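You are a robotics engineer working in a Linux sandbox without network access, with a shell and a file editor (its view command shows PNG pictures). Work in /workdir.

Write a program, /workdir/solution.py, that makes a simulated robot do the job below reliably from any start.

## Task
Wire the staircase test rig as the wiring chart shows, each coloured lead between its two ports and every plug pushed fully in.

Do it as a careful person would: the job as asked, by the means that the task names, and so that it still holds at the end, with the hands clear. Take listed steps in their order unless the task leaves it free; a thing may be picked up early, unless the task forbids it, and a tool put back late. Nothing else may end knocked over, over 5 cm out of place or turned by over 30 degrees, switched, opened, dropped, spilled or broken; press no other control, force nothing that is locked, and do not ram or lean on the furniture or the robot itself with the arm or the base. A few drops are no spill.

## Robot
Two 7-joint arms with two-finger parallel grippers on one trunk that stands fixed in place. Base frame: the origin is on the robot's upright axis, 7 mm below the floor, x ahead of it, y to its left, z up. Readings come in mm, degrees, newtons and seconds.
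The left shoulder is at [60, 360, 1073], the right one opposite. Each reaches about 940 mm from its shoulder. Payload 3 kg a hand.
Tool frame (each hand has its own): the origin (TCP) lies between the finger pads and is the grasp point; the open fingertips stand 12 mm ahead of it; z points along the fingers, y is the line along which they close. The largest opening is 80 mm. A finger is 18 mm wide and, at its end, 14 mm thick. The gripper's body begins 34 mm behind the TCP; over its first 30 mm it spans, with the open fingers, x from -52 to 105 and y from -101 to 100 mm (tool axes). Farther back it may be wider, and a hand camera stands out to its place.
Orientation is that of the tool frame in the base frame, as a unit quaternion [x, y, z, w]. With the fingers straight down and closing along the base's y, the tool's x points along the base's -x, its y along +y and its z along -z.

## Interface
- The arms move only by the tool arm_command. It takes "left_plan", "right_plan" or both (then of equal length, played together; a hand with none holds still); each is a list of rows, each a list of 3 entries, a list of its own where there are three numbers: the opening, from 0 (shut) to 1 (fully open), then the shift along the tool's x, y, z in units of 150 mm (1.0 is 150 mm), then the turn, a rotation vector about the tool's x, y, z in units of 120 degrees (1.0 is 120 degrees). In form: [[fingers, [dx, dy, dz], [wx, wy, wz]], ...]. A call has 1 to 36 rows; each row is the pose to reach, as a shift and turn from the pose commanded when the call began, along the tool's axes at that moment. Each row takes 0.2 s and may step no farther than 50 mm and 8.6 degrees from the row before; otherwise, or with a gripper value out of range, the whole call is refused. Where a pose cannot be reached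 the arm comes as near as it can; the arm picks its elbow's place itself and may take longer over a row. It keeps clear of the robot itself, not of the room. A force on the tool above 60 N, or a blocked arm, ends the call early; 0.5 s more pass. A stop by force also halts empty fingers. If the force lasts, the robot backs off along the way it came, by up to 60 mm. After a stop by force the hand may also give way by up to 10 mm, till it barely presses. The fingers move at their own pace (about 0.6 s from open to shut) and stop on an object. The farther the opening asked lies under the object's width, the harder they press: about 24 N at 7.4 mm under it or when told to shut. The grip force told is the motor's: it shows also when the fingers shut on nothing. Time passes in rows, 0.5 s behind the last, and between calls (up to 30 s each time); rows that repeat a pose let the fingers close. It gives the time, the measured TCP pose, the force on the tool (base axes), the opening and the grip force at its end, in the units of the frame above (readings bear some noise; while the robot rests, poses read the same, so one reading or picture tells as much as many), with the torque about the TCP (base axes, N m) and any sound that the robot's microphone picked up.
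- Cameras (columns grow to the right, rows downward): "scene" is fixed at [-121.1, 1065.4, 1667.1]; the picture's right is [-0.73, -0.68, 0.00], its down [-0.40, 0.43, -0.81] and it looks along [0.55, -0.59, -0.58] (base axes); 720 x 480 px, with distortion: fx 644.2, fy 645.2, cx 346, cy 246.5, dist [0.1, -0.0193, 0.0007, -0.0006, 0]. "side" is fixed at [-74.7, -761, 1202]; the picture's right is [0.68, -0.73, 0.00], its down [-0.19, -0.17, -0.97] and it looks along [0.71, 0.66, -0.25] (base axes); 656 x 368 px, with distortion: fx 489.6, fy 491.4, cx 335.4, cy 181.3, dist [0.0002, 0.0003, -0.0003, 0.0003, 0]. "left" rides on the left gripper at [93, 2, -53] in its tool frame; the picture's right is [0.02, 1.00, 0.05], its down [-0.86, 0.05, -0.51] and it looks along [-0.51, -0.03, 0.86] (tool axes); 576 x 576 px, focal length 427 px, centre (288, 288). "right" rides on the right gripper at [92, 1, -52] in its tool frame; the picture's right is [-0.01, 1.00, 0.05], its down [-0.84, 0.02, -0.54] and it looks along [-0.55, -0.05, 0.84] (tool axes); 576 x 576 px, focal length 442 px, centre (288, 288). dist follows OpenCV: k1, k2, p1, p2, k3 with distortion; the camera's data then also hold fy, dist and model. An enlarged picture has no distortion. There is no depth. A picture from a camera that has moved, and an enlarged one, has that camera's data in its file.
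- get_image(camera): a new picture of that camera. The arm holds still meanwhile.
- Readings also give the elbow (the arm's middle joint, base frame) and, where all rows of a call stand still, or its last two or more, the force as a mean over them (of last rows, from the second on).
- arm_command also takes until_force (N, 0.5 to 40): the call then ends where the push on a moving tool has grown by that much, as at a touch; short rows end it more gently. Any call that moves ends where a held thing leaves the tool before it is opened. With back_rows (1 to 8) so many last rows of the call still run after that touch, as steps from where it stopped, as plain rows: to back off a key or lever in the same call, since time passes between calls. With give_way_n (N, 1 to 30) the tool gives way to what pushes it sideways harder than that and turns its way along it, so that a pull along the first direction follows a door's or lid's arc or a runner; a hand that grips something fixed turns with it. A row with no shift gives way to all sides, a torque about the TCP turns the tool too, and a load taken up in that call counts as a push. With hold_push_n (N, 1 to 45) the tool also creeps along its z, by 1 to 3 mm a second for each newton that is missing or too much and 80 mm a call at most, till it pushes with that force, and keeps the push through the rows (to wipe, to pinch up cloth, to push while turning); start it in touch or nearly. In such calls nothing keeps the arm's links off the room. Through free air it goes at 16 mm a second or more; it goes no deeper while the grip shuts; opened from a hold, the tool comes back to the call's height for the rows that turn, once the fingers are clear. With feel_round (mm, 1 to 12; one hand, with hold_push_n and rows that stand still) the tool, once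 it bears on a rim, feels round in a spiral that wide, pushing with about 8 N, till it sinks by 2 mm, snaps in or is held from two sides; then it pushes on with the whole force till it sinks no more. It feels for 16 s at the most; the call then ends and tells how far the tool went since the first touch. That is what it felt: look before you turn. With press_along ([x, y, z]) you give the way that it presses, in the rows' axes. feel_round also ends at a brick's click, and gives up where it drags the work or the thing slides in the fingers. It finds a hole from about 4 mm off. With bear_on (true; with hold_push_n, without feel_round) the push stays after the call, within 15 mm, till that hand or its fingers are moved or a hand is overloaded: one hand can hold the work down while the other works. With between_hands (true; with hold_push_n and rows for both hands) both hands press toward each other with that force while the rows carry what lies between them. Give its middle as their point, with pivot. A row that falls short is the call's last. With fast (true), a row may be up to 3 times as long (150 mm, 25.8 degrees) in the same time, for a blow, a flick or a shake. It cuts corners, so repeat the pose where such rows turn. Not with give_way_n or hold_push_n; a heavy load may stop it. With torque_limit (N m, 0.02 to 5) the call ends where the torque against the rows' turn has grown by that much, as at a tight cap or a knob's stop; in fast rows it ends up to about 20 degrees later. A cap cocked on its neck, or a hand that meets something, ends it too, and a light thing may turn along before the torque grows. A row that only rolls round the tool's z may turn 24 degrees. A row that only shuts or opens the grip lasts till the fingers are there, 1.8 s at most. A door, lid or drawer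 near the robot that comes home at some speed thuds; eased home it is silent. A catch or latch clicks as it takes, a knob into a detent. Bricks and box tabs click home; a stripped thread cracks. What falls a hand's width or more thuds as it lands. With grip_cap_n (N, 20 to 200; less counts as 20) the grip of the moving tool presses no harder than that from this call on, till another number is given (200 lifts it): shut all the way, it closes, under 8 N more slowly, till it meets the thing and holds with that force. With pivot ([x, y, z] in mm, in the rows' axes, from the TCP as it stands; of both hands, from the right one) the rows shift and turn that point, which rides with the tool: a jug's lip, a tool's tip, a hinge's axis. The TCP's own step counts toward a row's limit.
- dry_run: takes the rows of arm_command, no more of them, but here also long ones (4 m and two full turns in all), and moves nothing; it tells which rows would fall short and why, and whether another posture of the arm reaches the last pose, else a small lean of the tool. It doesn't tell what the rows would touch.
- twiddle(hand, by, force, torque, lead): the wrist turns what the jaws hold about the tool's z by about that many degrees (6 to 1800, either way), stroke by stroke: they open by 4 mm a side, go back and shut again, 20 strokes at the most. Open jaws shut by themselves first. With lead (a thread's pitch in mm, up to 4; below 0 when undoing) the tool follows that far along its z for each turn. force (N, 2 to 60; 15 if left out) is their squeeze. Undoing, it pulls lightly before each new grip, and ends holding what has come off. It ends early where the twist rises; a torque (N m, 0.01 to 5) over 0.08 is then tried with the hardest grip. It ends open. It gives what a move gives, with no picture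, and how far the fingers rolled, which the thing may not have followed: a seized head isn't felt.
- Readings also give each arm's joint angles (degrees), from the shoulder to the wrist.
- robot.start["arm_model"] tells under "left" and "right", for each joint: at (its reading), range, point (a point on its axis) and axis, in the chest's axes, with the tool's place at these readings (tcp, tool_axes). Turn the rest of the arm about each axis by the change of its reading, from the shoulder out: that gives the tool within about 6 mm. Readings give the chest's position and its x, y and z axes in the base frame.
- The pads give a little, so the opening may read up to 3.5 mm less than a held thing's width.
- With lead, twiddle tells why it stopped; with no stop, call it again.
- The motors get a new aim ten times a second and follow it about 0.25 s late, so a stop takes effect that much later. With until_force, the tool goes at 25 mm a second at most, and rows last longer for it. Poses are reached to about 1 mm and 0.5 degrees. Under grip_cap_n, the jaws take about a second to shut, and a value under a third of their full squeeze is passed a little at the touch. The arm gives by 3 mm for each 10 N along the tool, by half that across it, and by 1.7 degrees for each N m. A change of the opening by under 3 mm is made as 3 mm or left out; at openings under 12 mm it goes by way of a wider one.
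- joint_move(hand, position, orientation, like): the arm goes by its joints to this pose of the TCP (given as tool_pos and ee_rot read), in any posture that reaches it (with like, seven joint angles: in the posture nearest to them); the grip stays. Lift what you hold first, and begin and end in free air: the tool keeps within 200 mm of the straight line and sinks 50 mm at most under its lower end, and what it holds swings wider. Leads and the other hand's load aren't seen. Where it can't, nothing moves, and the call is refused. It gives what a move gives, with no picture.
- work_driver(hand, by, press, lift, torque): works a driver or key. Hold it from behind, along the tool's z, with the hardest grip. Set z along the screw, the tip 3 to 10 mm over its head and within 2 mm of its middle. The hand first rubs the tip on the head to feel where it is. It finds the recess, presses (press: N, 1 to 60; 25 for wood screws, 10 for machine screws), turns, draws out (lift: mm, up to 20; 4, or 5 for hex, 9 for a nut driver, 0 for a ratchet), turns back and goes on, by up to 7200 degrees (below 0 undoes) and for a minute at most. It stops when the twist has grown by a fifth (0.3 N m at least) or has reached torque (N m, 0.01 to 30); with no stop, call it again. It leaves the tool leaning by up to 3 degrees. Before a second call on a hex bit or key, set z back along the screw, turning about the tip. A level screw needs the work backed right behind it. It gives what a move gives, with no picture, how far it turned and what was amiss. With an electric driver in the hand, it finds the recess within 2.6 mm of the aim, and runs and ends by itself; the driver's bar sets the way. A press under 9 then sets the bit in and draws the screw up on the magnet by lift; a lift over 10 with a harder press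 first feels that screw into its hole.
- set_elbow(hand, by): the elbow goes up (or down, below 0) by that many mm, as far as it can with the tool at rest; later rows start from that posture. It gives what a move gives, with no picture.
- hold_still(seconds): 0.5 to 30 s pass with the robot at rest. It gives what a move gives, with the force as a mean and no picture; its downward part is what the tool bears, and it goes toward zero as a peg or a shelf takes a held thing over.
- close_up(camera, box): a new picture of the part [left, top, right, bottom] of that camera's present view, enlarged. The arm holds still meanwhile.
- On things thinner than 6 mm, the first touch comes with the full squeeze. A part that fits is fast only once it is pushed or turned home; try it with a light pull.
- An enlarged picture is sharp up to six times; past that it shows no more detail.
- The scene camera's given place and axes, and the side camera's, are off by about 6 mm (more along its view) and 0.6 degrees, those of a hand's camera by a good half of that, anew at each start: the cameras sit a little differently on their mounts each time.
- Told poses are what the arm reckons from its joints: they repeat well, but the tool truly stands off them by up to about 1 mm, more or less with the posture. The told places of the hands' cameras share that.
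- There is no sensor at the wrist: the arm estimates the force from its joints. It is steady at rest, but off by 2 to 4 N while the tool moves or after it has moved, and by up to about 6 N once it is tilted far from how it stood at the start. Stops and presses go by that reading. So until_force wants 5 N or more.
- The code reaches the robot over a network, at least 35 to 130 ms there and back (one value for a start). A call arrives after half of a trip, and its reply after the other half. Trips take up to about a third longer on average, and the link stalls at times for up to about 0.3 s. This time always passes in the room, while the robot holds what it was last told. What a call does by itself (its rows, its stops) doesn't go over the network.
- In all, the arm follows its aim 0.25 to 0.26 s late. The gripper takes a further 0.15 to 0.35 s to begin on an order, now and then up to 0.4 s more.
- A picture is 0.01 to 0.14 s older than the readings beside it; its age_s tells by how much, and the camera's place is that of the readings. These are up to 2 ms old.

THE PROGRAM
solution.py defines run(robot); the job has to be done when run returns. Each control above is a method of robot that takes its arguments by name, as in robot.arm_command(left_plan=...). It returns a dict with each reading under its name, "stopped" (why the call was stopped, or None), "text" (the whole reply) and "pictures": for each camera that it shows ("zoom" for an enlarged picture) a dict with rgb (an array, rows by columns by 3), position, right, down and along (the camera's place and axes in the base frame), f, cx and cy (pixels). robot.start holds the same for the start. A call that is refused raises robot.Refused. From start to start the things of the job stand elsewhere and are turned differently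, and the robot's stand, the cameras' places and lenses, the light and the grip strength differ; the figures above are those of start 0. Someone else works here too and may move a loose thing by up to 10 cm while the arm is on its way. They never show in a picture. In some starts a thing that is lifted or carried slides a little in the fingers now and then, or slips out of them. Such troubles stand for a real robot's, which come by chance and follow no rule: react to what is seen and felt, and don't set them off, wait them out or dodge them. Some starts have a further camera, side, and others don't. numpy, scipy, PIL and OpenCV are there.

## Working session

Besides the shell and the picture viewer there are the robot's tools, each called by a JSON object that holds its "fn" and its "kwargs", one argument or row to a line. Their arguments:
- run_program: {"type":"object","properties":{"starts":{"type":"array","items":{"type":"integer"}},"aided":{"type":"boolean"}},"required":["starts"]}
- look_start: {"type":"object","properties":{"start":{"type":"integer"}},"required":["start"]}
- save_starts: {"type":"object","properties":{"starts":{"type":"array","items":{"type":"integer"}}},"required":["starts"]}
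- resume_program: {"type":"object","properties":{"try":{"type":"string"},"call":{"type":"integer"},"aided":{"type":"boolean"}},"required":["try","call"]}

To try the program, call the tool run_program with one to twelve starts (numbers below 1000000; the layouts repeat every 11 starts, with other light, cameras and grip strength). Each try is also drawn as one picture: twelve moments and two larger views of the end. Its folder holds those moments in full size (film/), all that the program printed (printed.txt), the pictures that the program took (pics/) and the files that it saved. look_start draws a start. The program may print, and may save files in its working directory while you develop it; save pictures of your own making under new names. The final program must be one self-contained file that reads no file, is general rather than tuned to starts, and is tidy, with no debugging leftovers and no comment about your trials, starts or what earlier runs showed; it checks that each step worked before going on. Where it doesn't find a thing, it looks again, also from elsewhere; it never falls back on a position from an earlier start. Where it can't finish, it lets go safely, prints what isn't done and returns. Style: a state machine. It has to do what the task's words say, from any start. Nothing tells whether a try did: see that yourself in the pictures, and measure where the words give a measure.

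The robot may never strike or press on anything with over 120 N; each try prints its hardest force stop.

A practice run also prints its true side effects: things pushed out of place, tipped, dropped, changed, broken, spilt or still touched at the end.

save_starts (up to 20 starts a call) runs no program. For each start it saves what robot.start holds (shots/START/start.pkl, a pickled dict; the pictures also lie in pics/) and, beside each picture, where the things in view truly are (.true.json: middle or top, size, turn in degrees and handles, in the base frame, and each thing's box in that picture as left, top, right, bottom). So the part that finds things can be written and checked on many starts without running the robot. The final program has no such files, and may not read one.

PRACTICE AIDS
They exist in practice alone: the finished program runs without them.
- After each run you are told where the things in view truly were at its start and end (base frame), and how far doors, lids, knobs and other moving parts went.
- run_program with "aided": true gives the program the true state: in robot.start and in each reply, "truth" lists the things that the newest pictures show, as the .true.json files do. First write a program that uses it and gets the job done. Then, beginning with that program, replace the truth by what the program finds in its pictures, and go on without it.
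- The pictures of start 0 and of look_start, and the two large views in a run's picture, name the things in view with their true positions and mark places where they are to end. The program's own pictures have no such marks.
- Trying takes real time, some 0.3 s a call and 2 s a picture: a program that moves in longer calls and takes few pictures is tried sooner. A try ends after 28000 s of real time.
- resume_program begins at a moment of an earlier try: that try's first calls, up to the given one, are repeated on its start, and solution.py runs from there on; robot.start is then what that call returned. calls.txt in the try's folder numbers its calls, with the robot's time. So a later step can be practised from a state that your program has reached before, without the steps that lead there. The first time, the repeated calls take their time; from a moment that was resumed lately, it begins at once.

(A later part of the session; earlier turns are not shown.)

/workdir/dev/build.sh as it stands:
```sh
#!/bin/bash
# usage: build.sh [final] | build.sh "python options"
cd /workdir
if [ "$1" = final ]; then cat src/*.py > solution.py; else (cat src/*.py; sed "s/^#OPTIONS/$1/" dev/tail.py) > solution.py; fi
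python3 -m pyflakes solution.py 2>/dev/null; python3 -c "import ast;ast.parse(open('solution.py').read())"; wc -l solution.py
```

{"fn": "run_program", "kwargs": {
  "starts": [2200,3301,4402,5503,6604,7705,8806,9907,11008,12109,13210,14302]
}}

```text
start 2200: the program ran to its end; ended at 991 s after 453 calls; force stops 0; side effects: none; picture: runs/038_start2200/film.png
truly, at the start (base frame, mm): brown test lead middle [561.0, 393.0, 750.0]; brown plug middle [673.0, 399.0, 754.0], turned -98.0 degrees; brown plug middle [667.0, 356.0, 754.0], turned -98.0 degrees; black test lead middle [612.0, 614.0, 750.0]; black plug middle [721.0, 587.0, 754.0], turned -115.0 degrees; black plug middle [702.0, 547.0, 754.0], turned -115.0 degrees; yellow test lead middle [769.0, 366.0, 750.0]; yellow plug middle [866.0, 413.0, 754.0], turned -68.0 degrees; yellow plug middle [883.0, 372.0, 754.0], turned -68.0 degrees; red test lead middle [716.0, -240.0, 750.0]; red plug middle [816.0, -191.0, 754.0], turned -76.0 degrees; red plug middle [827.0, -234.0, 754.0], turned -76.0 degrees; blue test lead middle [745.0, -308.0, 750.0]; blue plug middle [856.0, -296.0, 754.0], turned -95.0 degrees; blue plug middle [853.0, -340.0, 754.0], turned -95.0 degrees; right test rig rocker middle [787.0, 34.0, 826.0], turned to -6.0 degrees (shut -6.0, open 6.0)
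truly, at the end (base frame, mm): brown test lead middle [591.0, 163.0, 761.0]; brown plug middle [699.0, 146.0, 776.0], turned -77.0 degrees; brown plug middle [688.0, 197.0, 776.0], turned -77.0 degrees; black test lead middle [623.0, 147.0, 768.0]; black plug middle [720.0, 58.0, 776.0], turned -77.0 degrees; black plug middle [670.0, 272.0, 776.0], turned -77.0 degrees; yellow test lead middle [620.0, 112.0, 770.0]; yellow plug middle [728.0, 20.0, 776.0], turned -77.0 degrees; yellow plug middle [679.0, 235.0, 776.0], turned -77.0 degrees; red test lead middle [645.0, -73.0, 763.0]; red plug middle [749.0, -68.0, 776.0], turned -77.0 degrees; red plug middle [737.0, -17.0, 776.0], turned -77.0 degrees; blue test lead middle [652.0, -18.0, 770.0]; blue plug middle [757.0, -106.0, 776.0], turned -77.0 degrees; blue plug middle [708.0, 109.0, 776.0], turned -77.0 degrees; left test rig rocker middle [738.0, 248.0, 826.0], turned to -6.0 degrees (shut -6.0, open 6.0)
truly, parts that move: right test rig rocker turns from -6 (shut) to 6 (open) degrees: -6 at the start, -6 to -6 on the way, -6 at the end; left test rig rocker turns from -6 (shut) to 6 (open) degrees: -6 at the start, -6 to -6 on the way, -6 at the end
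grip: the fingers closed to 0.3 mm
grip: the fingers closed to 0.0 mm
All leads are in.

start 3301: the program ran to its end; ended at 1101 s after 496 calls; force stops 0; side effects: none; picture: runs/038_start3301/film.png
truly, at the start (base frame, mm): brown test lead middle [769.0, 256.0, 749.0]; brown plug middle [863.0, 199.0, 751.0], turned -131.0 degrees; brown plug middle [846.0, 178.0, 751.0], turned -127.0 degrees; black test lead middle [665.0, 402.0, 747.0]; black plug middle [777.0, 409.0, 751.0], turned -98.0 degrees; black plug middle [771.0, 365.0, 751.0], turned -98.0 degrees; yellow test lead middle [775.0, 278.0, 749.0]; yellow plug middle [883.0, 302.0, 751.0], turned -87.0 degrees; yellow plug middle [882.0, 282.0, 751.0], turned -76.0 degrees; red test lead middle [822.0, -350.0, 747.0]; red plug middle [933.0, -334.0, 751.0], turned -117.0 degrees; red plug middle [913.0, -374.0, 751.0], turned -117.0 degrees; blue test lead middle [819.0, -434.0, 747.0]; blue plug middle [930.0, -433.0, 751.0], turned -101.0 degrees; blue plug middle [922.0, -476.0, 751.0], turned -101.0 degrees; left test rig rocker middle [798.0, 56.0, 823.0], turned to -6.0 degrees (shut -6.0, open 6.0)
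truly, at the end (base frame, mm): brown test lead middle [638.0, 20.0, 759.0]; brown plug middle [735.0, -32.0, 773.0], turned -92.0 degrees; brown plug middle [737.0, 20.0, 773.0], turned -92.0 degrees; black test lead middle [664.0, -12.0, 763.0]; black plug middle [732.0, -122.0, 773.0], turned -92.0 degrees; black plug middle [739.0, 96.0, 773.0], turned -91.0 degrees; yellow test lead middle [661.0, -57.0, 757.0]; yellow plug middle [738.0, 58.0, 773.0], turned -91.0 degrees; yellow plug middle [731.0, -160.0, 773.0], turned -92.0 degrees; red test lead middle [636.0, -236.0, 761.0]; red plug middle [730.0, -199.0, 773.0], turned -92.0 degrees; red plug middle [728.0, -250.0, 773.0], turned -92.0 degrees; blue test lead middle [640.0, -183.0, 763.0]; blue plug middle [727.0, -289.0, 773.0], turned -92.0 degrees; blue plug middle [734.0, -70.0, 773.0], turned -92.0 degrees
truly, parts that move: left test rig rocker turns from -6 (shut) to 6 (open) degrees: -6 at the start, -6 to -6 on the way, -6 at the end; right test rig rocker turns from -6 (shut) to 6 (open) degrees: -6 at the start, -6 to -6 on the way, -6 at the end
All leads are in.

start 4402: the program ran to its end; ended at 1077 s after 512 calls; force stops 0; side effects: none; picture: runs/038_start4402/film.png
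truly, at the start (base frame, mm): brown test lead middle [666.0, 187.0, 742.0]; brown plug middle [764.0, 132.0, 746.0], turned -130.0 degrees; brown plug middle [735.0, 99.0, 746.0], turned -130.0 degrees; black test lead middle [707.0, 366.0, 742.0]; black plug middle [815.0, 337.0, 746.0], turned -116.0 degrees; black plug middle [795.0, 298.0, 746.0], turned -116.0 degrees; yellow test lead middle [803.0, 214.0, 742.0]; yellow plug middle [911.0, 185.0, 746.0], turned -117.0 degrees; yellow plug middle [891.0, 145.0, 746.0], turned -117.0 degrees; red test lead middle [777.0, -513.0, 748.0]; red plug middle [875.0, -464.0, 746.0], turned -75.0 degrees; red plug middle [887.0, -507.0, 746.0], turned -75.0 degrees; blue test lead middle [701.0, -462.0, 742.0]; blue plug middle [797.0, -519.0, 746.0], turned -132.0 degrees; blue plug middle [768.0, -552.0, 746.0], turned -132.0 degrees; right test rig rocker middle [751.0, -230.0, 819.0], turned to -6.0 degrees (shut -6.0, open 6.0)
truly, at the end (base frame, mm): brown test lead middle [617.0, -64.0, 759.0]; brown plug middle [707.0, -94.0, 768.0], turned -97.0 degrees; brown plug middle [713.0, -43.0, 768.0], turned -97.0 degrees; black test lead middle [633.0, -66.0, 761.0]; black plug middle [696.0, -184.0, 768.0], turned -97.0 degrees; black plug middle [723.0, 34.0, 768.0], turned -96.0 degrees; yellow test lead middle [618.0, -98.0, 773.0]; yellow plug middle [692.0, -223.0, 768.0], turned -97.0 degrees; yellow plug middle [718.0, -5.0, 768.0], turned -96.0 degrees; red test lead middle [587.0, -303.0, 756.0]; red plug middle [681.0, -313.0, 768.0], turned -97.0 degrees; red plug middle [687.0, -261.0, 768.0], turned -97.0 degrees; blue test lead middle [609.0, -233.0, 765.0]; blue plug middle [676.0, -351.0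, 768.0], turned -97.0 degrees; blue plug middle [703.0, -133.0, 768.0], turned -97.0 degrees; right test rig rocker middle [751.0, -230.0, 819.0], turned to -6.0 degrees (shut -6.0, open 6.0)
truly, parts that move: right test rig rocker turns from -6 (shut) to 6 (open) degrees: -6 at the start, -6 to -6 on the way, -6 at the end; left test rig rocker turns from -6 (shut) to 6 (open) degrees: -6 at the start, -6 to -6 on the way, -6 at the end
All leads are in.

start 5503: the program ran to its end; ended at 1036 s after 469 calls; force stops 0; side effects: none; picture: runs/038_start5503/film.png
truly, at the start (base frame, mm): brown test lead middle [706.0, 162.0, 742.0]; brown plug middle [791.0, 233.0, 746.0], turned -61.0 degrees; brown plug middle [812.0, 195.0, 746.0], turned -62.0 degrees; black test lead middle [627.0, 449.0, 742.0]; black plug middle [731.0, 408.0, 746.0], turned -123.0 degrees; black plug middle [707.0, 372.0, 746.0], turned -123.0 degrees; yellow test lead middle [793.0, 256.0, 742.0]; yellow plug middle [882.0, 292.0, 746.0], turned -57.0 degrees; yellow plug middle [906.0, 255.0, 746.0], turned -57.0 degrees; red test lead middle [660.0, -390.0, 742.0]; red plug middle [759.0, -340.0, 746.0], turned -75.0 degrees; red plug middle [770.0, -383.0, 746.0], turned -75.0 degrees; blue test lead middle [782.0, -401.0, 742.0]; blue plug middle [893.0, -391.0, 746.0], turned -124.0 degrees; blue plug middle [869.0, -428.0, 746.0], turned -124.0 degrees; left test rig rocker middle [764.0, 74.0, 817.0], turned to -6.0 degrees (shut -6.0, open 6.0)
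truly, at the end (base frame, mm): brown test lead middle [603.0, 23.0, 755.0]; brown plug middle [705.0, -15.0, 768.0], turned -90.0 degrees; brown plug middle [705.0, 36.0, 768.0], turned -90.0 degrees; black test lead middle [626.0, 5.0, 758.0]; black plug middle [705.0, -103.0, 768.0], turned -91.0 degrees; black plug middle [705.0, 111.0, 768.0], turned -89.0 degrees; yellow test lead middle [625.0, -32.0, 769.0]; yellow plug middle [705.0, -141.0, 768.0], turned -90.0 degrees; yellow plug middle [705.0, 74.0, 768.0], turned -90.0 degrees; red test lead middle [604.0, -218.0, 754.0]; red plug middle [704.0, -230.0, 768.0], turned -90.0 degrees; red plug middle [704.0, -179.0, 768.0], turned -90.0 degrees; blue test lead middle [628.0, -157.0, 766.0]; blue plug middle [704.0, -268.0, 768.0], turned -91.0 degrees; blue plug middle [705.0, -53.0, 768.0], turned -90.0 degrees
truly, parts that move: left test rig rocker turns from -6 (shut) to 6 (open) degrees: -6 at the start, -6 to -6 on the way, -6 at the end; right test rig rocker turns from -6 (shut) to 6 (open) degrees: -6 at the start, -6 to -6 on the way, -6 at the end
All leads are in.

start 6604: the program ran to its end; ended at 1130 s after 516 calls; force stops 0; side effects: none; picture: runs/038_start6604/film.png
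truly, at the start (base frame, mm): brown test lead middle [744.0, 121.0, 739.0]; brown plug middle [851.0, 153.0, 743.0], turned -85.0 degrees; brown plug middle [855.0, 109.0, 743.0], turned -85.0 degrees; black test lead middle [656.0, 345.0, 739.0]; black plug middle [766.0, 366.0, 743.0], turned -90.0 degrees; black plug middle [765.0, 322.0, 743.0], turned -90.0 degrees; yellow test lead middle [738.0, 241.0, 739.0]; yellow plug middle [849.0, 248.0, 743.0], turned -98.0 degrees; yellow plug middle [843.0, 204.0, 743.0], turned -98.0 degrees; red test lead middle [800.0, -494.0, 742.0]; red plug middle [902.0, -449.0, 743.0], turned -82.0 degrees; red plug middle [909.0, -493.0, 743.0], turned -82.0 degrees; blue test lead middle [652.0, -474.0, 739.0]; blue plug middle [762.0, -459.0, 743.0], turned -94.0 degrees; blue plug middle [759.0, -503.0, 743.0], turned -94.0 degrees; left test rig rocker middle [776.0, -1.0, 815.0], turned to -6.0 degrees (shut -6.0, open 6.0)
truly, at the end (base frame, mm): brown test lead middle [607.0, -48.0, 754.0]; brown plug middle [708.0, -85.0, 765.0], turned -95.0 degrees; brown plug middle [713.0, -34.0, 765.0], turned -95.0 degrees; black test lead middle [638.0, -59.0, 753.0]; black plug middle [700.0, -175.0, 765.0], turned -95.0 degrees; black plug middle [720.0, 42.0, 765.0], turned -95.0 degrees; yellow test lead middle [623.0, -94.0, 756.0]; yellow plug middle [697.0, -213.0, 765.0], turned -96.0 degrees; yellow plug middle [716.0, 4.0, 765.0], turned -95.0 degrees; red test lead middle [591.0, -280.0, 750.0]; red plug middle [689.0, -303.0, 765.0], turned -95.0 degrees; red plug middle [693.0, -251.0, 765.0], turned -95.0 degrees; blue test lead middle [611.0, -226.0, 760.0]; blue plug middle [685.0, -341.0, 765.0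], turned -95.0 degrees; blue plug middle [705.0, -123.0, 765.0], turned -95.0 degrees
truly, parts that move: left test rig rocker turns from -6 (shut) to 6 (open) degrees: -6 at the start, -6 to -6 on the way, -6 at the end; right test rig rocker turns from -6 (shut) to 6 (open) degrees: -6 at the start, -6 to -6 on the way, -6 at the end
touch_down: a finger came down on something
touch_down: a finger came down on something
touch_down: a finger came down on something
All leads are in.

start 7705: the program ran to its end; ended at 1107 s after 508 calls; force stops 0; side effects: none; picture: runs/038_start7705/film.png
truly, at the start (base frame, mm): brown test lead middle [742.0, 97.0, 738.0]; brown plug middle [854.0, 102.0, 742.0], turned -99.0 degrees; brown plug middle [848.0, 58.0, 742.0], turned -99.0 degrees; black test lead middle [740.0, 212.0, 738.0]; black plug middle [849.0, 259.0, 742.0], turned -74.0 degrees; black plug middle [837.0, 237.0, 742.0], turned -62.0 degrees; yellow test lead middle [799.0, 156.0, 738.0]; yellow plug middle [910.0, 169.0, 742.0], turned -92.0 degrees; yellow plug middle [905.0, 124.0, 742.0], turned -100.0 degrees; red test lead middle [780.0, -454.0, 739.0]; red plug middle [890.0, -451.0, 742.0], turned -130.0 degrees; red plug middle [861.0, -485.0, 742.0], turned -130.0 degrees; blue test lead middle [547.0, -678.0, 738.0]; blue plug middle [644.0, -621.0, 742.0], turned -71.0 degrees; blue plug middle [658.0, -663.0, 742.0], turned -71.0 degrees; right test rig rocker middle [728.0, -283.0, 815.0], turned to -6.0 degrees (shut -6.0, open 6.0)
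truly, at the end (base frame, mm): brown test lead middle [588.0, -107.0, 749.0]; brown plug middle [687.0, -145.0, 764.0], turned -99.0 degrees; brown plug middle [695.0, -94.0, 764.0], turned -98.0 degrees; black test lead middle [618.0, -125.0, 748.0]; black plug middle [706.0, -17.0, 764.0], turned -98.0 degrees; black plug middle [674.0, -236.0, 764.0], turned -98.0 degrees; yellow test lead middle [601.0, -150.0, 762.0]; yellow plug middle [668.0, -274.0, 764.0], turned -98.0 degrees; yellow plug middle [700.0, -56.0, 764.0], turned -98.0 degrees; red test lead middle [559.0, -319.0, 751.0]; red plug middle [655.0, -364.0, 764.0], turned -99.0 degrees; red plug middle [663.0, -312.0, 765.0], turned -98.0 degrees; blue test lead middle [586.0, -282.0, 758.0]; blue plug middle [649.0, -402.0, 764.0], turned -99.0 degrees; blue plug middle [681.0, -184.0, 764.0], turned -98.0 degrees; right test rig rocker middle [728.0, -283.0, 815.0], turned to -6.0 degrees (shut -6.0, open 6.0)
truly, parts that move: right test rig rocker turns from -6 (shut) to 6 (open) degrees: -6 at the start, -6 to -6 on the way, -6 at the end; left test rig rocker turns from -6 (shut) to 6 (open) degrees: -6 at the start, -6 to -6 on the way, -6 at the end
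grip: the fingers closed to 0.2 mm
All leads are in.

start 8806: the program ran to its end; ended at 907 s after 425 calls; force stops 0; side effects: none; picture: runs/038_start8806/film.png
truly, at the start (base frame, mm): brown test lead middle [647.0, 180.0, 734.0]; brown plug middle [729.0, 255.0, 737.0], turned -59.0 degrees; brown plug middle [752.0, 217.0, 737.0], turned -59.0 degrees; black test lead middle [624.0, 446.0, 734.0]; black plug middle [734.0, 456.0, 737.0], turned -96.0 degrees; black plug middle [729.0, 412.0, 737.0], turned -96.0 degrees; yellow test lead middle [762.0, 284.0, 734.0]; yellow plug middle [856.0, 320.0, 737.0], turned -64.0 degrees; yellow plug middle [875.0, 280.0, 737.0], turned -64.0 degrees; red test lead middle [663.0, -282.0, 734.0]; red plug middle [762.0, -331.0, 737.0], turned -128.0 degrees; red plug middle [735.0, -365.0, 737.0], turned -128.0 degrees; blue test lead middle [779.0, -437.0, 734.0]; blue plug middle [888.0, -460.0, 737.0], turned -113.0 degrees; blue plug middle [870.0, -500.0, 737.0], turned -113.0 degrees; right test rig rocker middle [774.0, -132.0, 807.0], turned to -6.0 degrees (shut -6.0, open 6.0)
truly, at the end (base frame, mm): brown test lead middle [616.0, 32.0, 743.0]; brown plug middle [716.0, -8.0, 759.0], turned -90.0 degrees; brown plug middle [716.0, 42.0, 759.0], turned -90.0 degrees; black test lead middle [638.0, 10.0, 752.0]; black plug middle [716.0, -95.0, 759.0], turned -90.0 degrees; black plug middle [716.0, 116.0, 759.0], turned -89.0 degrees; yellow test lead middle [628.0, -22.0, 755.0]; yellow plug middle [716.0, -132.0, 759.0], turned -90.0 degrees; yellow plug middle [716.0, 79.0, 759.0], turned -90.0 degrees; red test lead middle [622.0, -185.0, 751.0]; red plug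 middle [716.0, -220.0, 759.0], turned -90.0 degrees; red plug middle [716.0, -170.0, 759.0], turned -90.0 degrees; blue test lead middle [625.0, -156.0, 768.0]; blue plug middle [716.0, -257.0, 759.0], turned -90.0 degrees; blue plug middle [716.0, -45.0, 759.0], turned -90.0 degrees
truly, parts that move: right test rig rocker turns from -6 (shut) to 6 (open) degrees: -6 at the start, -6 to -6 on the way, -6 at the end; left test rig rocker turns from -6 (shut) to 6 (open) degrees: -6 at the start, -6 to -6 on the way, -6 at the end
All leads are in.

start 9907: the program ran to its end; ended at 915 s after 432 calls; force stops 0; side effects: none; picture: runs/038_start9907/film.png
truly, at the start (base frame, mm): brown test lead middle [642.0, 171.0, 737.0]; brown plug middle [750.0, 200.0, 741.0], turned -86.0 degrees; brown plug middle [753.0, 156.0, 741.0], turned -86.0 degrees; black test lead middle [626.0, 398.0, 737.0]; black plug middle [737.0, 407.0, 741.0], turned -97.0 degrees; black plug middle [732.0, 363.0, 741.0], turned -97.0 degrees; yellow test lead middle [626.0, 248.0, 737.0]; yellow plug middle [733.0, 280.0, 741.0], turned -85.0 degrees; yellow plug middle [737.0, 236.0, 741.0], turned -85.0 degrees; red test lead middle [786.0, -370.0, 737.0]; red plug middle [880.0, -304.0, 741.0], turned -81.0 degrees; red plug middle [887.0, -348.0, 741.0], turned -81.0 degrees; blue test lead middle [681.0, -523.0, 737.0]; blue plug middle [793.0, -531.0, 741.0], turned -105.0 degrees; blue plug middle [782.0, -574.0, 741.0], turned -105.0 degrees; left test rig rocker middle [764.0, 43.0, 815.0], turned to -6.0 degrees (shut -6.0, open 6.0)
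truly, at the end (base frame, mm): brown test lead middle [599.0, -7.0, 750.0]; brown plug middle [701.0, -49.0, 764.0], turned -90.0 degrees; brown plug middle [702.0, 4.0, 764.0], turned -91.0 degrees; black test lead middle [624.0, -29.0, 756.0]; black plug middle [700.0, -141.0, 764.0], turned -91.0 degrees; black plug middle [703.0, 83.0, 764.0], turned -90.0 degrees; yellow test lead middle [616.0, -64.0, 754.0]; yellow plug middle [699.0, -180.0, 764.0], turned -91.0 degrees; yellow plug middle [702.0, 43.0, 764.0], turned -90.0 degrees; red test lead middle [596.0, -248.0, 750.0]; red plug middle [698.0, -272.0, 764.0], turned -91.0 degrees; red plug middle [699.0, -219.0, 764.0], turned -91.0 degrees; blue test lead middle [615.0, -199.0, 757.0]; blue plug middle [697.0, -312.0, 764.0], turned -91.0 degrees; blue plug middle [700.0, -88.0, 764.0], turned -91.0 degrees
truly, parts that move: left test rig rocker turns from -6 (shut) to 6 (open) degrees: -6 at the start, -6 to -6 on the way, -6 at the end; right test rig rocker turns from -6 (shut) to 6 (open) degrees: -6 at the start, -6 to -6 on the way, -6 at the end
All leads are in.

start 11008: the program ran to its end; ended at 1049 s after 468 calls; force stops 1, the hardest at 60 N; side effects: none; picture: runs/038_start11008/film.png
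truly, at the start (base frame, mm): brown test lead middle [797.0, 155.0, 736.0]; brown plug middle [904.0, 176.0, 739.0], turned -85.0 degrees; brown plug middle [908.0, 132.0, 739.0], turned -85.0 degrees; black test lead middle [817.0, 218.0, 736.0]; black plug middle [919.0, 262.0, 739.0], turned -78.0 degrees; black plug middle [928.0, 219.0, 739.0], turned -78.0 degrees; yellow test lead middle [703.0, 284.0, 736.0]; yellow plug middle [808.0, 319.0, 739.0], turned -83.0 degrees; yellow plug middle [813.0, 275.0, 739.0], turned -83.0 degrees; red test lead middle [778.0, -448.0, 736.0]; red plug middle [855.0, -370.0, 739.0], turned -57.0 degrees; red plug middle [881.0, -406.0, 739.0], turned -55.0 degrees; blue test lead middle [705.0, -494.0, 747.0]; blue plug middle [806.0, -531.0, 739.0], turned 141.0 degrees; blue plug middle [780.0, -575.0, 739.0], turned -55.0 degrees; right test rig rocker middle [758.0, -168.0, 809.0], turned to -6.0 degrees (shut -6.0, open 6.0)
truly, at the end (base frame, mm): brown test lead middle [604.0, -6.0, 746.0]; brown plug middle [705.0, -41.0, 761.0], turned -93.0 degrees; brown plug middle [707.0, 8.0, 761.0], turned -92.0 degrees; black test lead middle [619.0, -18.0, 758.0]; black plug middle [702.0, -128.0, 761.0], turned -93.0 degrees; black plug middle [711.0, 82.0, 761.0], turned -92.0 degrees; yellow test lead middle [623.0, -55.0, 753.0]; yellow plug middle [700.0, -165.0, 761.0], turned -93.0 degrees; yellow plug middle [709.0, 45.0, 761.0], turned -92.0 degrees; red test lead middle [598.0, -243.0, 748.0]; red plug middle [696.0, -252.0, 761.0], turned -93.0 degrees; red plug middle [698.0, -202.0, 761.0], turned -92.0 degrees; blue test lead middle [624.0, -175.0, 752.0]; blue plug middle [695.0, -288.0, 761.0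], turned -72.0 degrees; blue plug middle [704.0, -78.0, 761.0], turned -92.0 degrees
truly, parts that move: right test rig rocker turns from -6 (shut) to 6 (open) degrees: -6 at the start, -6 to -6 on the way, -6 at the end; left test rig rocker turns from -6 (shut) to 6 (open) degrees: -6 at the start, -6 to -6 on the way, -6 at the end
All leads are in.

start 12109: the program ran to its end; ended at 1057 s after 522 calls; force stops 0; side effects: none; picture: runs/038_start12109/film.png
truly, at the start (base frame, mm): brown test lead middle [819.0, 203.0, 738.0]; brown plug middle [927.0, 181.0, 741.0], turned -113.0 degrees; brown plug middle [913.0, 140.0, 741.0], turned -113.0 degrees; black test lead middle [810.0, 396.0, 738.0]; black plug middle [921.0, 393.0, 741.0], turned -103.0 degrees; black plug middle [912.0, 351.0, 741.0], turned -103.0 degrees; yellow test lead middle [788.0, 239.0, 739.0]; yellow plug middle [879.0, 300.0, 741.0], turned -72.0 degrees; yellow plug middle [901.0, 253.0, 741.0], turned -70.0 degrees; red test lead middle [687.0, -384.0, 738.0]; red plug middle [797.0, -371.0, 741.0], turned -95.0 degrees; red plug middle [793.0, -415.0, 741.0], turned -95.0 degrees; blue test lead middle [757.0, -567.0, 738.0]; blue plug middle [850.0, -506.0, 741.0], turned -68.0 degrees; blue plug middle [866.0, -546.0, 741.0], turned -68.0 degrees; right test rig rocker middle [807.0, -161.0, 813.0], turned to -6.0 degrees (shut -6.0, open 6.0)
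truly, at the end (base frame, mm): brown test lead middle [649.0, -11.0, 755.0]; brown plug middle [746.0, -34.0, 763.0], turned -89.0 degrees; brown plug middle [745.0, 17.0, 763.0], turned -89.0 degrees; black test lead middle [657.0, -13.0, 771.0]; black plug middle [747.0, -123.0, 764.0], turned -90.0 degrees; black plug middle [744.0, 92.0, 764.0], turned -88.0 degrees; yellow test lead middle [665.0, -53.0, 755.0]; yellow plug middle [748.0, -161.0, 764.0], turned -90.0 degrees; yellow plug middle [744.0, 55.0, 763.0], turned -89.0 degrees; red test lead middle [655.0, -213.0, 755.0]; red plug middle [749.0, -251.0, 763.0], turned -89.0 degrees; red plug middle [749.0, -199.0, 763.0], turned -89.0 degrees; blue test lead middle [658.0, -186.0, 771.0]; blue plug middle [750.0, -288.0, 764.0], turned -90.0 degrees; blue plug middle [747.0, -72.0, 764.0], turned -89.0 degrees
truly, parts that move: right test rig rocker turns from -6 (shut) to 6 (open) degrees: -6 at the start, -6 to -6 on the way, -6 at the end; left test rig rocker turns from -6 (shut) to 6 (open) degrees: -6 at the start, -6 to -6 on the way, -6 at the end
All leads are in.

start 13210: the program ran to its end; ended at 894 s after 421 calls; force stops 0; side effects: none; picture: runs/038_start13210/film.png
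truly, at the start (base frame, mm): brown test lead middle [728.0, 292.0, 739.0]; brown plug middle [840.0, 288.0, 743.0], turned -103.0 degrees; brown plug middle [829.0, 245.0, 743.0], turned -103.0 degrees; black test lead middle [668.0, 507.0, 739.0]; black plug middle [777.0, 531.0, 743.0], turned -89.0 degrees; black plug middle [778.0, 487.0, 743.0], turned -89.0 degrees; yellow test lead middle [594.0, 364.0, 739.0]; yellow plug middle [698.0, 402.0, 743.0], turned -81.0 degrees; yellow plug middle [705.0, 358.0, 743.0], turned -81.0 degrees; red test lead middle [754.0, -283.0, 739.0]; red plug middle [865.0, -283.0, 743.0], turned -102.0 degrees; red plug middle [856.0, -326.0, 743.0], turned -102.0 degrees; blue test lead middle [646.0, -455.0, 739.0]; blue plug middle [746.0, -404.0, 743.0], turned -74.0 degrees; blue plug middle [758.0, -446.0, 743.0], turned -74.0 degrees; left test rig rocker middle [754.0, 146.0, 815.0], turned to -6.0 degrees (shut -6.0, open 6.0)
truly, at the end (base frame, mm): brown test lead middle [597.0, 80.0, 752.0]; brown plug middle [703.0, 51.0, 765.0], turned -85.0 degrees; brown plug middle [698.0, 102.0, 765.0], turned -85.0 degrees; black test lead middle [620.0, 63.0, 758.0]; black plug middle [711.0, -39.0, 765.0], turned -85.0 degrees; black plug middle [691.0, 178.0, 765.0], turned -84.0 degrees; yellow test lead middle [626.0, 25.0, 757.0]; yellow plug middle [715.0, -78.0, 766.0], turned -85.0 degrees; yellow plug middle [694.0, 140.0, 765.0], turned -84.0 degrees; red test lead middle [619.0, -158.0, 753.0]; red plug middle [723.0, -167.0, 765.0], turned -85.0 degrees; red plug middle [719.0, -116.0, 765.0], turned -85.0 degrees; blue test lead middle [637.0, -105.0, 759.0]; blue plug middle [727.0, -206.0, 765.0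], turned -85.0 degrees; blue plug middle [706.0, 12.0, 765.0], turned -85.0 degrees
truly, parts that move: left test rig rocker turns from -6 (shut) to 6 (open) degrees: -6 at the start, -6 to -6 on the way, -6 at the end; right test rig rocker turns from -6 (shut) to 6 (open) degrees: -6 at the start, -6 to -6 on the way, -6 at the end
All leads are in.

start 14302: the program ran to its end; ended at 1280 s after 591 calls; force stops 1, the hardest at 124 N; side effects: none; picture: runs/038_start14302/film.png
truly, at the start (base frame, mm): brown test lead middle [666.0, 186.0, 742.0]; brown plug middle [764.0, 132.0, 746.0], turned -130.0 degrees; brown plug middle [735.0, 99.0, 746.0], turned -130.0 degrees; black test lead middle [707.0, 365.0, 742.0]; black plug middle [815.0, 337.0, 746.0], turned -116.0 degrees; black plug middle [796.0, 298.0, 746.0], turned -116.0 degrees; yellow test lead middle [803.0, 214.0, 742.0]; yellow plug middle [911.0, 185.0, 746.0], turned -117.0 degrees; yellow plug middle [891.0, 145.0, 746.0], turned -117.0 degrees; red test lead middle [776.0, -513.0, 748.0]; red plug middle [875.0, -464.0, 746.0], turned -75.0 degrees; red plug middle [887.0, -507.0, 746.0], turned -75.0 degrees; blue test lead middle [701.0, -462.0, 742.0]; blue plug middle [797.0, -519.0, 746.0], turned -132.0 degrees; blue plug middle [768.0, -552.0, 746.0], turned -132.0 degrees; right test rig rocker middle [751.0, -230.0, 819.0], turned to -6.0 degrees (shut -6.0, open 6.0)
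truly, at the end (base frame, mm): brown test lead middle [617.0, -66.0, 759.0]; brown plug middle [707.0, -95.0, 768.0], turned -97.0 degrees; brown plug middle [713.0, -43.0, 768.0], turned -97.0 degrees; black test lead middle [633.0, -67.0, 760.0]; black plug middle [696.0, -184.0, 768.0], turned -97.0 degrees; black plug middle [723.0, 33.0, 768.0], turned -96.0 degrees; yellow test lead middle [619.0, -98.0, 774.0]; yellow plug middle [692.0, -223.0, 768.0], turned -97.0 degrees; yellow plug middle [718.0, -5.0, 768.0], turned -96.0 degrees; red test lead middle [583.0, -285.0, 761.0]; red plug middle [687.0, -261.0, 768.0], turned 83.0 degrees; red plug middle [681.0, -313.0, 768.0], turned -97.0 degrees; blue test lead middle [617.0, -233.0, 764.0]; blue plug middle [676.0, -351.0, 768.0], turned -98.0 degrees; blue plug middle [702.0, -133.0, 768.0], turned 48.0 degrees; right test rig rocker middle [751.0, -230.0, 819.0], turned to -6.0 degrees (shut -6.0, open 6.0)
truly, parts that move: right test rig rocker turns from -6 (shut) to 6 (open) degrees: -6 at the start, -6 to -6 on the way, -6 at the end; left test rig rocker turns from -6 (shut) to 6 (open) degrees: -6 at the start, -6 to -6 on the way, -6 at the end
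grip: the fingers closed to 0.0 mm
All leads are in.
```

```bash
cd /workdir/runs && ls 038_start14302 038_start14302/film; grep -niE "60 N|above|overload|blocked|124" 038_start14302/calls.txt | head; echo; head -5 038_start14302/calls.txt; sed -E 's/^[0-9]+[^a-z]*//; s/[0-9.]+//g' 038_start14302/calls.txt | sort | uniq -c | sort -rn | cut -c1-250 | head -20; ls 038_start14302/pics | wc -l
```

```text
038_start14302:
calls.txt
film
film.png
pics
printed.txt
solution.py

038_start14302/film:
00_0s.png
01_40s.png
02_66s.png
03_118s.png
04_190s.png
05_282s.png
06_360s.png
07_522s.png
08_743s.png
09_980s.png
10_1101s.png
11_1280s.png
74:74 124.3 s arm_command
75:75 124.3 s get_image
124:124 252.8 s arm_command
582:582 1243.6 s arm_command
583:583 1245.8 s arm_command
584:584 1245.8 s get_image
585:585 1248.3 s arm_command

1 1.8 s arm_command
2 3.7 s arm_command
3 3.8 s get_image
4 5.2 s arm_command
5 5.2 s get_image
    463 s arm_command
     84 s get_image
     22 s dry_run
     22 s close_up
220
```

View /workdir/runs/038_start14302/film.png

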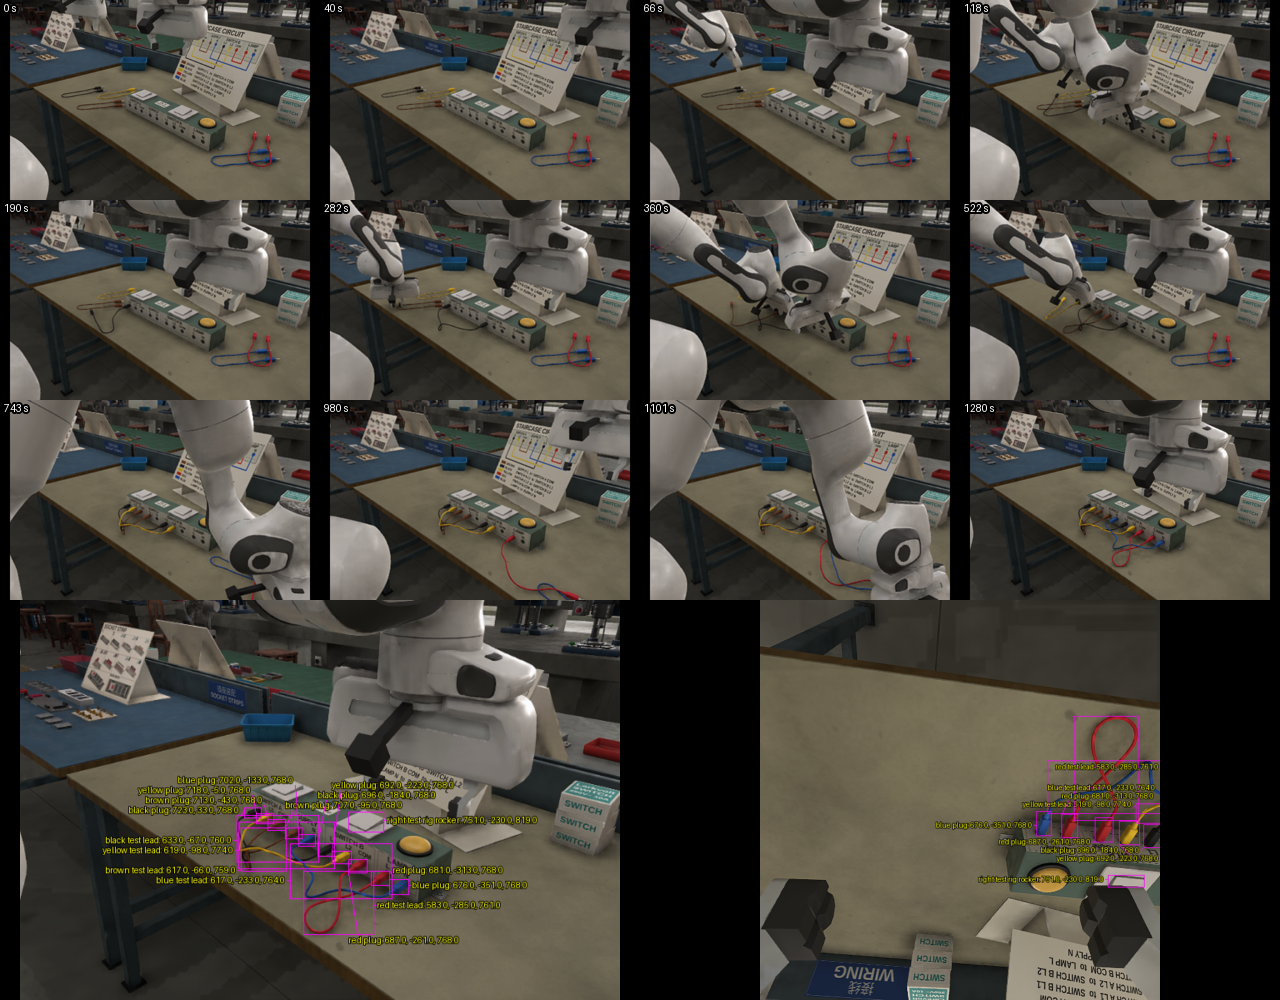

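```bash
cd /workdir && dev/build.sh "DEV_CLOCK=2600; DEV_TROUBLES=12"; cat runs/038_start14302/printed.txt; ls runs/038_start14302/pics | grep png | tr '\n' ' ' | cut -c1-400; echo; python3 - <<'E'
t0=0;o=''
for l in open('/workdir/runs/038_start14302/calls.txt'):
    n,t,_,k=l.split()[:4]; t=float(t)
    if k=='arm_command': o+=f' {t-t0:.1f}'
    elif k=='dry_run': o+=f'\n[{n} {t:.0f}s]'
    else: o+=' '+{'get_image':'I','close_up':'Z'}.get(k,k)
    t0=t
print(o)
E
```

```text
1748 solution.py
grip: the fingers closed to 0.0 mm
All leads are in.
000_left.png 000_right.png 000_scene.png 000_side.png 003_left.png 006_left.png 008_left.png 010_left.png 013_left.png 015_left.png 017_left.png 021_right.png 023_right.png 026_right.png 028_right.png 030_right.png 033_right.png 035_right.png 037_right.png 040_right.png 042_right.png 045_right.png 049_left.png 051_left.png 054_left.png 056_left.png 071_zoom.png 073_zoom.png 091_left.png 094_left.p

 1.8 1.9 I 1.4 I 1.9 I 2.5 I 2.2 I 2.0 I 1.4 I 3.9 2.4 I 1.8 I 2.4 I 2.3 I 1.8 I 1.4 I 2.4 I 1.8 I 3.4 I 3.1 I 2.8 I 2.9 3.0 I 3.8 I 3.1 I 4.5 I 2.2
[49 66s] 5.0 2.2 0.8 1.1 14.5 1.7 1.6 3.7 Z 1.2 Z 2.4 0.7 2.7 2.5 1.7 1.0 1.3 0.8 1.2 1.4 1.6 3.4 3.7 2.2 I 3.1 I 4.2 I 1.8
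[81 134s] 5.0 2.1 0.7 1.2 8.4 1.1 1.8 1.1 1.6 3.5 0.7 5.0 14.6 2.5 3.6 I 3.6 I 4.8 4.1 I 2.7
[104 202s] 4.9 2.3 0.8 1.1 12.8 5.7 1.7 4.1 Z 1.1 Z 2.5 1.5 2.9 2.4 1.7 1.0 1.2 0.7 2.0 1.4 1.6 3.6 3.4 2.1 I 2.8 I 3.9 2.3 I 3.0
[137 277s] 5.0 1.8 0.8 1.1 8.2 1.3 1.0 2.4 1.2 1.5 3.5 3.5 I 3.0 I 4.5 I 2.0
[156 318s] 5.0 1.7 0.8 1.1 14.4 0.9 1.6 3.7 Z 1.2 Z 2.4 0.7 3.0 2.3 1.6 0.8 1.3 0.8 1.2 1.3 1.7 3.5 3.1 2.0 I 3.2 I 4.0 4.7 I 1.6
[189 388s] 4.9 2.3 0.8 1.2 14.4 1.4 1.6 3.7 Z 1.2 Z 2.5 0.7 3.0 2.2 1.5 1.2 0.8 1.1 1.4 1.6 3.5 3.8 2.1 I 3.6 I 3.9 3.9 I 2.5
[221 459s] 5.1 2.0 0.7 1.2 5.9 1.8 1.1 2.4 1.2 1.3 3.5 4.1 I 3.4 I 4.0 I 1.9
[240 499s] 4.9 2.2 0.7 1.2 13.2 1.7 3.9 Z 1.2 Z 2.4 0.8 3.2 2.6 1.6 1.3 0.8 1.0 1.3 1.6 3.5 3.7 1.9 I 2.9 I 3.2 I 1.8
[270 562s] 5.1 1.9 0.8 1.2 4.0 1.5 0.9 2.2 1.2 1.4 3.4 2.8 I 3.2 I 3.8 5.2 I 2.4
[290 603s] 5.0 1.8 0.7 1.2 13.3 6.1 1.7 3.7 Z 1.1 Z 2.5 0.7 2.9 2.4 1.7 1.0 0.8 1.3 0.8 1.6 1.4 1.4 3.4 3.6 2.1 I 3.0 I 4.6 I 2.4
[323 676s] 4.9 1.8 0.7 1.0 0.9 2.4 1.1 1.4 3.5 5.0 9.1 2.7 I 4.3 I 5.6 I 3.2
[342 724s] 5.1 1.8 0.7 1.2 10.5 1.4 1.1 2.4 1.2 1.5 3.6 3.4 I 2.8 I 3.1 I 4.9 I 2.0
[363 770s] 5.0 1.8 0.8 1.0 7.4 1.4 1.1 2.4 1.2 1.5 3.5 3.9 I 3.0 I 3.5 I 2.1
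[382 810s] 5.0 1.8 0.7 1.2 14.6 4.4 1.7 3.9 Z 1.2 Z 2.4 0.8 3.0 2.6 1.8 0.7 1.4 0.8 1.1 1.4 1.4 3.4 4.0 2.2 I 3.3 I 4.6 I 1.8
[414 882s] 4.6 1.8 2.3 0.7 1.8 1.3 3.5 3.5 I 4.3 I 1.9
[427 908s] 4.6 1.9 2.2 0.7 1.8 1.3 3.5 3.6 I 4.4 I 1.9
[440 934s] 4.7 1.7 2.3 0.7 1.8 1.3 3.5 3.5 I 4.5 I 1.7
[453 960s] 4.5 2.1 2.2 0.7 1.8 1.4 3.4 3.8 I 4.4 I 6.8 I 2.5
[468 994s] 4.5 1.8 2.2 0.8 1.7 1.4 3.5 3.3 I 2.6 3.5 I 2.5
[482 1022s] 4.9 2.0 0.8 1.2 14.3 2.5 1.7 4.2 Z 1.2 Z 2.4 0.7 3.0 2.4 1.7 1.0 1.2 0.7 1.0 1.4 1.6 3.4 4.2 2.1 I 3.2 I 4.6 I 2.4
[514 1092s] 5.0 2.1 0.7 1.2 14.6 10.5 1.6 3.6 Z 1.1 Z 2.5 0.8 2.9 2.4 1.4 1.6 1.7 0.9 2.2 Z 1.1 Z 2.4 0.7 2.9 2.4 1.8 0.9 1.4 0.8 1.1 1.4 1.6 3.5 3.4 2.1 I 4.0 I 4.0 I 1.6
[558 1186s] 5.7 2.1 0.8 1.3 14.2 1.0 1.6 4.3 Z 1.2 Z 2.4 0.8 3.0 2.5 1.6 1.0 1.1 0.8 1.2 1.4 1.5 3.5 4.3 2.2 I 2.5 5.0 I 1.1 2.3 14.9 8.1
```

{"fn": "run_program", "kwargs": {
  "starts": [14302,11008]
}}

```text
start 14302: the program ran to its end; ended at 1184 s after 554 calls; force stops 0; side effects: none; picture: runs/039_start14302/film.png
truly, at the start (base frame, mm): brown test lead middle [666.0, 186.0, 742.0]; brown plug middle [764.0, 132.0, 746.0], turned -130.0 degrees; brown plug middle [735.0, 99.0, 746.0], turned -130.0 degrees; black test lead middle [707.0, 365.0, 742.0]; black plug middle [815.0, 337.0, 746.0], turned -116.0 degrees; black plug middle [796.0, 298.0, 746.0], turned -116.0 degrees; yellow test lead middle [803.0, 214.0, 742.0]; yellow plug middle [911.0, 185.0, 746.0], turned -117.0 degrees; yellow plug middle [891.0, 145.0, 746.0], turned -117.0 degrees; red test lead middle [776.0, -513.0, 748.0]; red plug middle [875.0, -464.0, 746.0], turned -75.0 degrees; red plug middle [887.0, -507.0, 746.0], turned -75.0 degrees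; blue test lead middle [701.0, -462.0, 742.0]; blue plug middle [797.0, -519.0, 746.0], turned -132.0 degrees; blue plug middle [768.0, -552.0, 746.0], turned -132.0 degrees; right test rig rocker middle [751.0, -230.0, 819.0], turned to -6.0 degrees (shut -6.0, open 6.0)
truly, at the end (base frame, mm): brown test lead middle [616.0, -65.0, 758.0]; brown plug middle [707.0, -95.0, 768.0], turned -97.0 degrees; brown plug middle [713.0, -43.0, 768.0], turned -97.0 degrees; black test lead middle [632.0, -66.0, 761.0]; black plug middle [696.0, -184.0, 768.0], turned -97.0 degrees; black plug middle [723.0, 33.0, 768.0], turned -96.0 degrees; yellow test lead middle [618.0, -98.0, 773.0]; yellow plug middle [692.0, -223.0, 768.0], turned -97.0 degrees; yellow plug middle [718.0, -5.0, 768.0], turned -96.0 degrees; red test lead middle [584.0, -291.0, 756.0]; red plug middle [681.0, -313.0, 768.0], turned -97.0 degrees; red plug middle [687.0, -261.0, 768.0], turned -96.0 degrees; blue test lead middle [609.0, -233.0, 766.0]; blue plug middle [676.0, -351.0, 768.0], turned -97.0 degrees; blue plug middle [702.0, -133.0, 768.0], turned -97.0 degrees; right test rig rocker middle [751.0, -230.0, 819.0], turned to -6.0 degrees (shut -6.0, open 6.0)
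truly, parts that move: right test rig rocker turns from -6 (shut) to 6 (open) degrees: -6 at the start, -6 to -6 on the way, -6 at the end; left test rig rocker turns from -6 (shut) to 6 (open) degrees: -6 at the start, -6 to -6 on the way, -6 at the end

start 11008: the program ran to its end; ended at 1034 s after 463 calls; force stops 0; side effects: none; picture: runs/039_start11008/film.png
truly, at the start (base frame, mm): brown test lead middle [797.0, 155.0, 736.0]; brown plug middle [904.0, 176.0, 739.0], turned -85.0 degrees; brown plug middle [908.0, 132.0, 739.0], turned -85.0 degrees; black test lead middle [817.0, 218.0, 736.0]; black plug middle [919.0, 262.0, 739.0], turned -78.0 degrees; black plug middle [928.0, 219.0, 739.0], turned -78.0 degrees; yellow test lead middle [703.0, 284.0, 736.0]; yellow plug middle [808.0, 319.0, 739.0], turned -83.0 degrees; yellow plug middle [813.0, 275.0, 739.0], turned -83.0 degrees; red test lead middle [778.0, -448.0, 736.0]; red plug middle [855.0, -370.0, 739.0], turned -57.0 degrees; red plug middle [881.0, -406.0, 739.0], turned -55.0 degrees; blue test lead middle [705.0, -494.0, 747.0]; blue plug middle [806.0, -531.0, 739.0], turned 141.0 degrees; blue plug middle [780.0, -575.0, 739.0], turned -55.0 degrees; right test rig rocker middle [758.0, -168.0, 809.0], turned to -6.0 degrees (shut -6.0, open 6.0)
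truly, at the end (base frame, mm): brown test lead middle [608.0, -8.0, 759.0]; brown plug middle [708.0, 8.0, 761.0], turned -92.0 degrees; brown plug middle [705.0, -41.0, 761.0], turned 68.0 degrees; black test lead middle [618.0, -18.0, 759.0]; black plug middle [702.0, -128.0, 761.0], turned -93.0 degrees; black plug middle [711.0, 82.0, 761.0], turned -92.0 degrees; yellow test lead middle [623.0, -55.0, 753.0]; yellow plug middle [700.0, -165.0, 761.0], turned -93.0 degrees; yellow plug middle [709.0, 45.0, 761.0], turned -92.0 degrees; red test lead middle [597.0, -240.0, 748.0]; red plug middle [696.0, -252.0, 761.0], turned -93.0 degrees; red plug middle [698.0, -202.0, 761.0], turned -92.0 degrees; blue test lead middle [624.0, -175.0, 752.0]; blue plug middle [695.0, -288.0, 761.0], turned -81.0 degrees; blue plug middle [704.0, -78.0, 761.0], turned -92.0 degrees
truly, parts that move: right test rig rocker turns from -6 (shut) to 6 (open) degrees: -6 at the start, -6 to -6 on the way, -6 at the end; left test rig rocker turns from -6 (shut) to 6 (open) degrees: -6 at the start, -6 to -6 on the way, -6 at the end
```

```bash
cd /workdir && ls runs/038_start14302/pics | grep png | tail -36 | tr '\n' ' '; echo; cat runs/038_start14302/pics/$(ls runs/038_start14302/pics | grep json | tail -8 | head -1) | head -c 900; echo; python3 - <<'E'
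t0=0;o=''
for l in open('/workdir/runs/038_start11008/calls.txt'):
    n,t,_,k=l.split()[:4]; t=float(t)
    if k=='arm_command': o+=f' {t-t0:.1f}'
    elif k=='dry_run': o+=f'\n[{n} {t:.0f}s]'
    else: o+=' '+{'get_image':'I','close_up':'Z'}.get(k,k)
    t0=t
print(o)
import glob,cv2,numpy as np
fs=sorted(glob.glob('/workdir/runs/038_start14302/pics/*.png'))[-32:]
L=[]
for f in fs:
    im=cv2.resize(cv2.imread(f),(240,240),interpolation=cv2.INTER_AREA); cv2.putText(im,f.split('/')[-1],(3,12),0,0.42,(0,255,255),1); L.append(im)
cv2.imwrite('/workdir/tmp/m.png',np.vstack([np.hstack(L[i:i+8]) for i in range(0,32,8)]))
E
```

```text
405_right.png 421_right.png 423_right.png 425_right.png 437_zoom.png 439_zoom.png 454_right.png 456_right.png 459_right.png 470_right.png 472_right.png 484_right.png 486_right.png 497_right.png 499_right.png 511_right.png 513_right.png 515_right.png 526_right.png 529_right.png 541_zoom.png 543_zoom.png 558_right.png 560_right.png 562_right.png 574_zoom.png 576_zoom.png 586_zoom.png 588_zoom.png 604_right.png 606_right.png 608_right.png 619_zoom.png 621_zoom.png 637_right.png 640_left.png 
{"position": [633.8, 233.1, 859.7], "right": [0.991, 0.1307, -0.0283], "down": [0.0869, -0.4682, 0.8794], "along": [0.1018, -0.8739, -0.4753], "f": 1373.6, "cx": 354.2, "cy": -69.5, "age_s": 0.04}
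 2.0 1.9 I 1.1 I 2.7 I 3.3 I 2.4 I 1.9 I 1.5 I 3.7 2.6 I 1.9 I 2.5 I 2.3 I 2.1 I 1.5 I 2.8 I 2.0 I 1.5 I 3.2 I 3.5 I 3.1 I 2.9 3.3 I 4.3 I 3.6 I 4.0 I 3.3
[51 74s] 5.0 2.4 0.8 1.2 14.8 2.2 1.7 3.3 Z 1.2 Z 2.5 0.9 3.0 2.5 1.2 1.3 1.2 0.9 1.2 1.4 1.5 3.5 3.2 2.3 I 3.3 I 3.6 I 2.2
[83 143s] 5.0 2.1 0.9 1.2 7.7 1.3 1.0 1.3 1.4 3.5 0.9 5.1 14.5 3.6 I 3.0 I 3.2 4.5 I 2.4
[105 206s] 5.0 2.1 0.8 1.3 13.2 5.3 1.8 3.6 Z 1.2 Z 2.5 0.8 3.3 2.2 1.3 1.0 1.3 1.5 1.8 3.5 3.7 2.2 I 3.1 I 3.0 3.5 I 2.1
[136 278s] 5.0 1.8 0.9 1.2 14.5 1.4 1.3 2.3 1.2 1.5 3.6 4.7 I 2.7 I 3.6 I 2.3
[155 327s] 4.6 2.1 2.3 0.9 1.8 1.6 3.6 2.0 I 3.3 I 2.5
[168 352s] 4.6 2.0 2.3 0.8 1.8 1.4 3.6 2.2 I 3.5 I 1.8
[181 376s] 5.0 2.3 0.8 1.1 14.5 1.7 3.3 Z 1.3 Z 2.6 0.8 3.2 2.5 1.2 1.1 0.8 1.3 1.5 1.4 3.7 3.2 2.0 I 2.6 I 4.3 I 2.0
[211 441s] 5.0 2.1 0.8 1.5 14.4 2.2 1.7 3.3 Z 1.2 Z 2.5 0.9 3.0 2.5 1.4 1.2 1.3 1.7 1.5 1.8 3.6 3.3 2.0 I 2.6 I 5.5 I 2.4
[242 512s] 5.1 2.1 0.8 1.4 4.6 1.5 1.0 2.4 1.3 1.6 3.5 3.5 I 3.2 I 3.5 I 1.8
[261 550s] 5.0 1.9 0.8 1.3 14.5 1.7 3.2 Z 1.2 Z 2.6 0.8 3.1 2.4 1.4 1.2 1.2 1.5 1.7 3.5 4.0 2.0 I 2.7 I 3.4 I 1.7
[290 614s] 4.9 2.1 0.8 1.3 14.8 8.7 1.7 3.2 Z 1.2 Z 2.9 0.8 3.2 2.5 1.4 1.1 1.4 1.5 1.7 3.5 3.4 2.1 I 2.7 I 3.2 3.6 I 2.8
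[321 691s] 5.0 2.3 0.8 1.3 14.6 2.6 1.8 4.0 Z 1.3 Z 2.5 0.9 3.0 2.5 1.2 1.3 1.2 0.8 1.1 1.5 1.5 3.5 4.2 2.2 I 2.9 I 4.2 I 1.7
[353 762s] 5.0 2.2 0.9 1.2 14.6 9.0 1.7 3.5 Z 1.3 Z 2.5 0.8 3.3 2.4 1.5 1.2 1.3 0.9 1.0 1.6 1.4 3.5 3.7 2.0 I 2.7 I 3.7 I 6.9
[385 842s] 5.2 1.9 0.9 1.3 9.1 1.8 1.3 2.4 1.3 1.4 3.5 4.9 I 3.0 I 3.6 I 2.6
[404 887s] 5.0 2.3 0.9 1.2 13.5 1.8 3.8 Z 1.3 Z 2.5 0.8 3.3 2.3 1.2 1.3 1.2 0.9 1.2 1.5 1.7 3.5 4.4 2.2 I 2.7 I 2.8 I 1.8
[435 953s] 5.0 2.1 0.9 1.2 14.5 1.8 1.7 4.3 Z 1.3 Z 2.5 0.8 3.0 2.5 1.2 1.3 1.2 0.9 1.6 1.6 1.6 3.6 4.2 2.0 I 2.8 4.0 I 1.0 2.8 15.7 8.1
```

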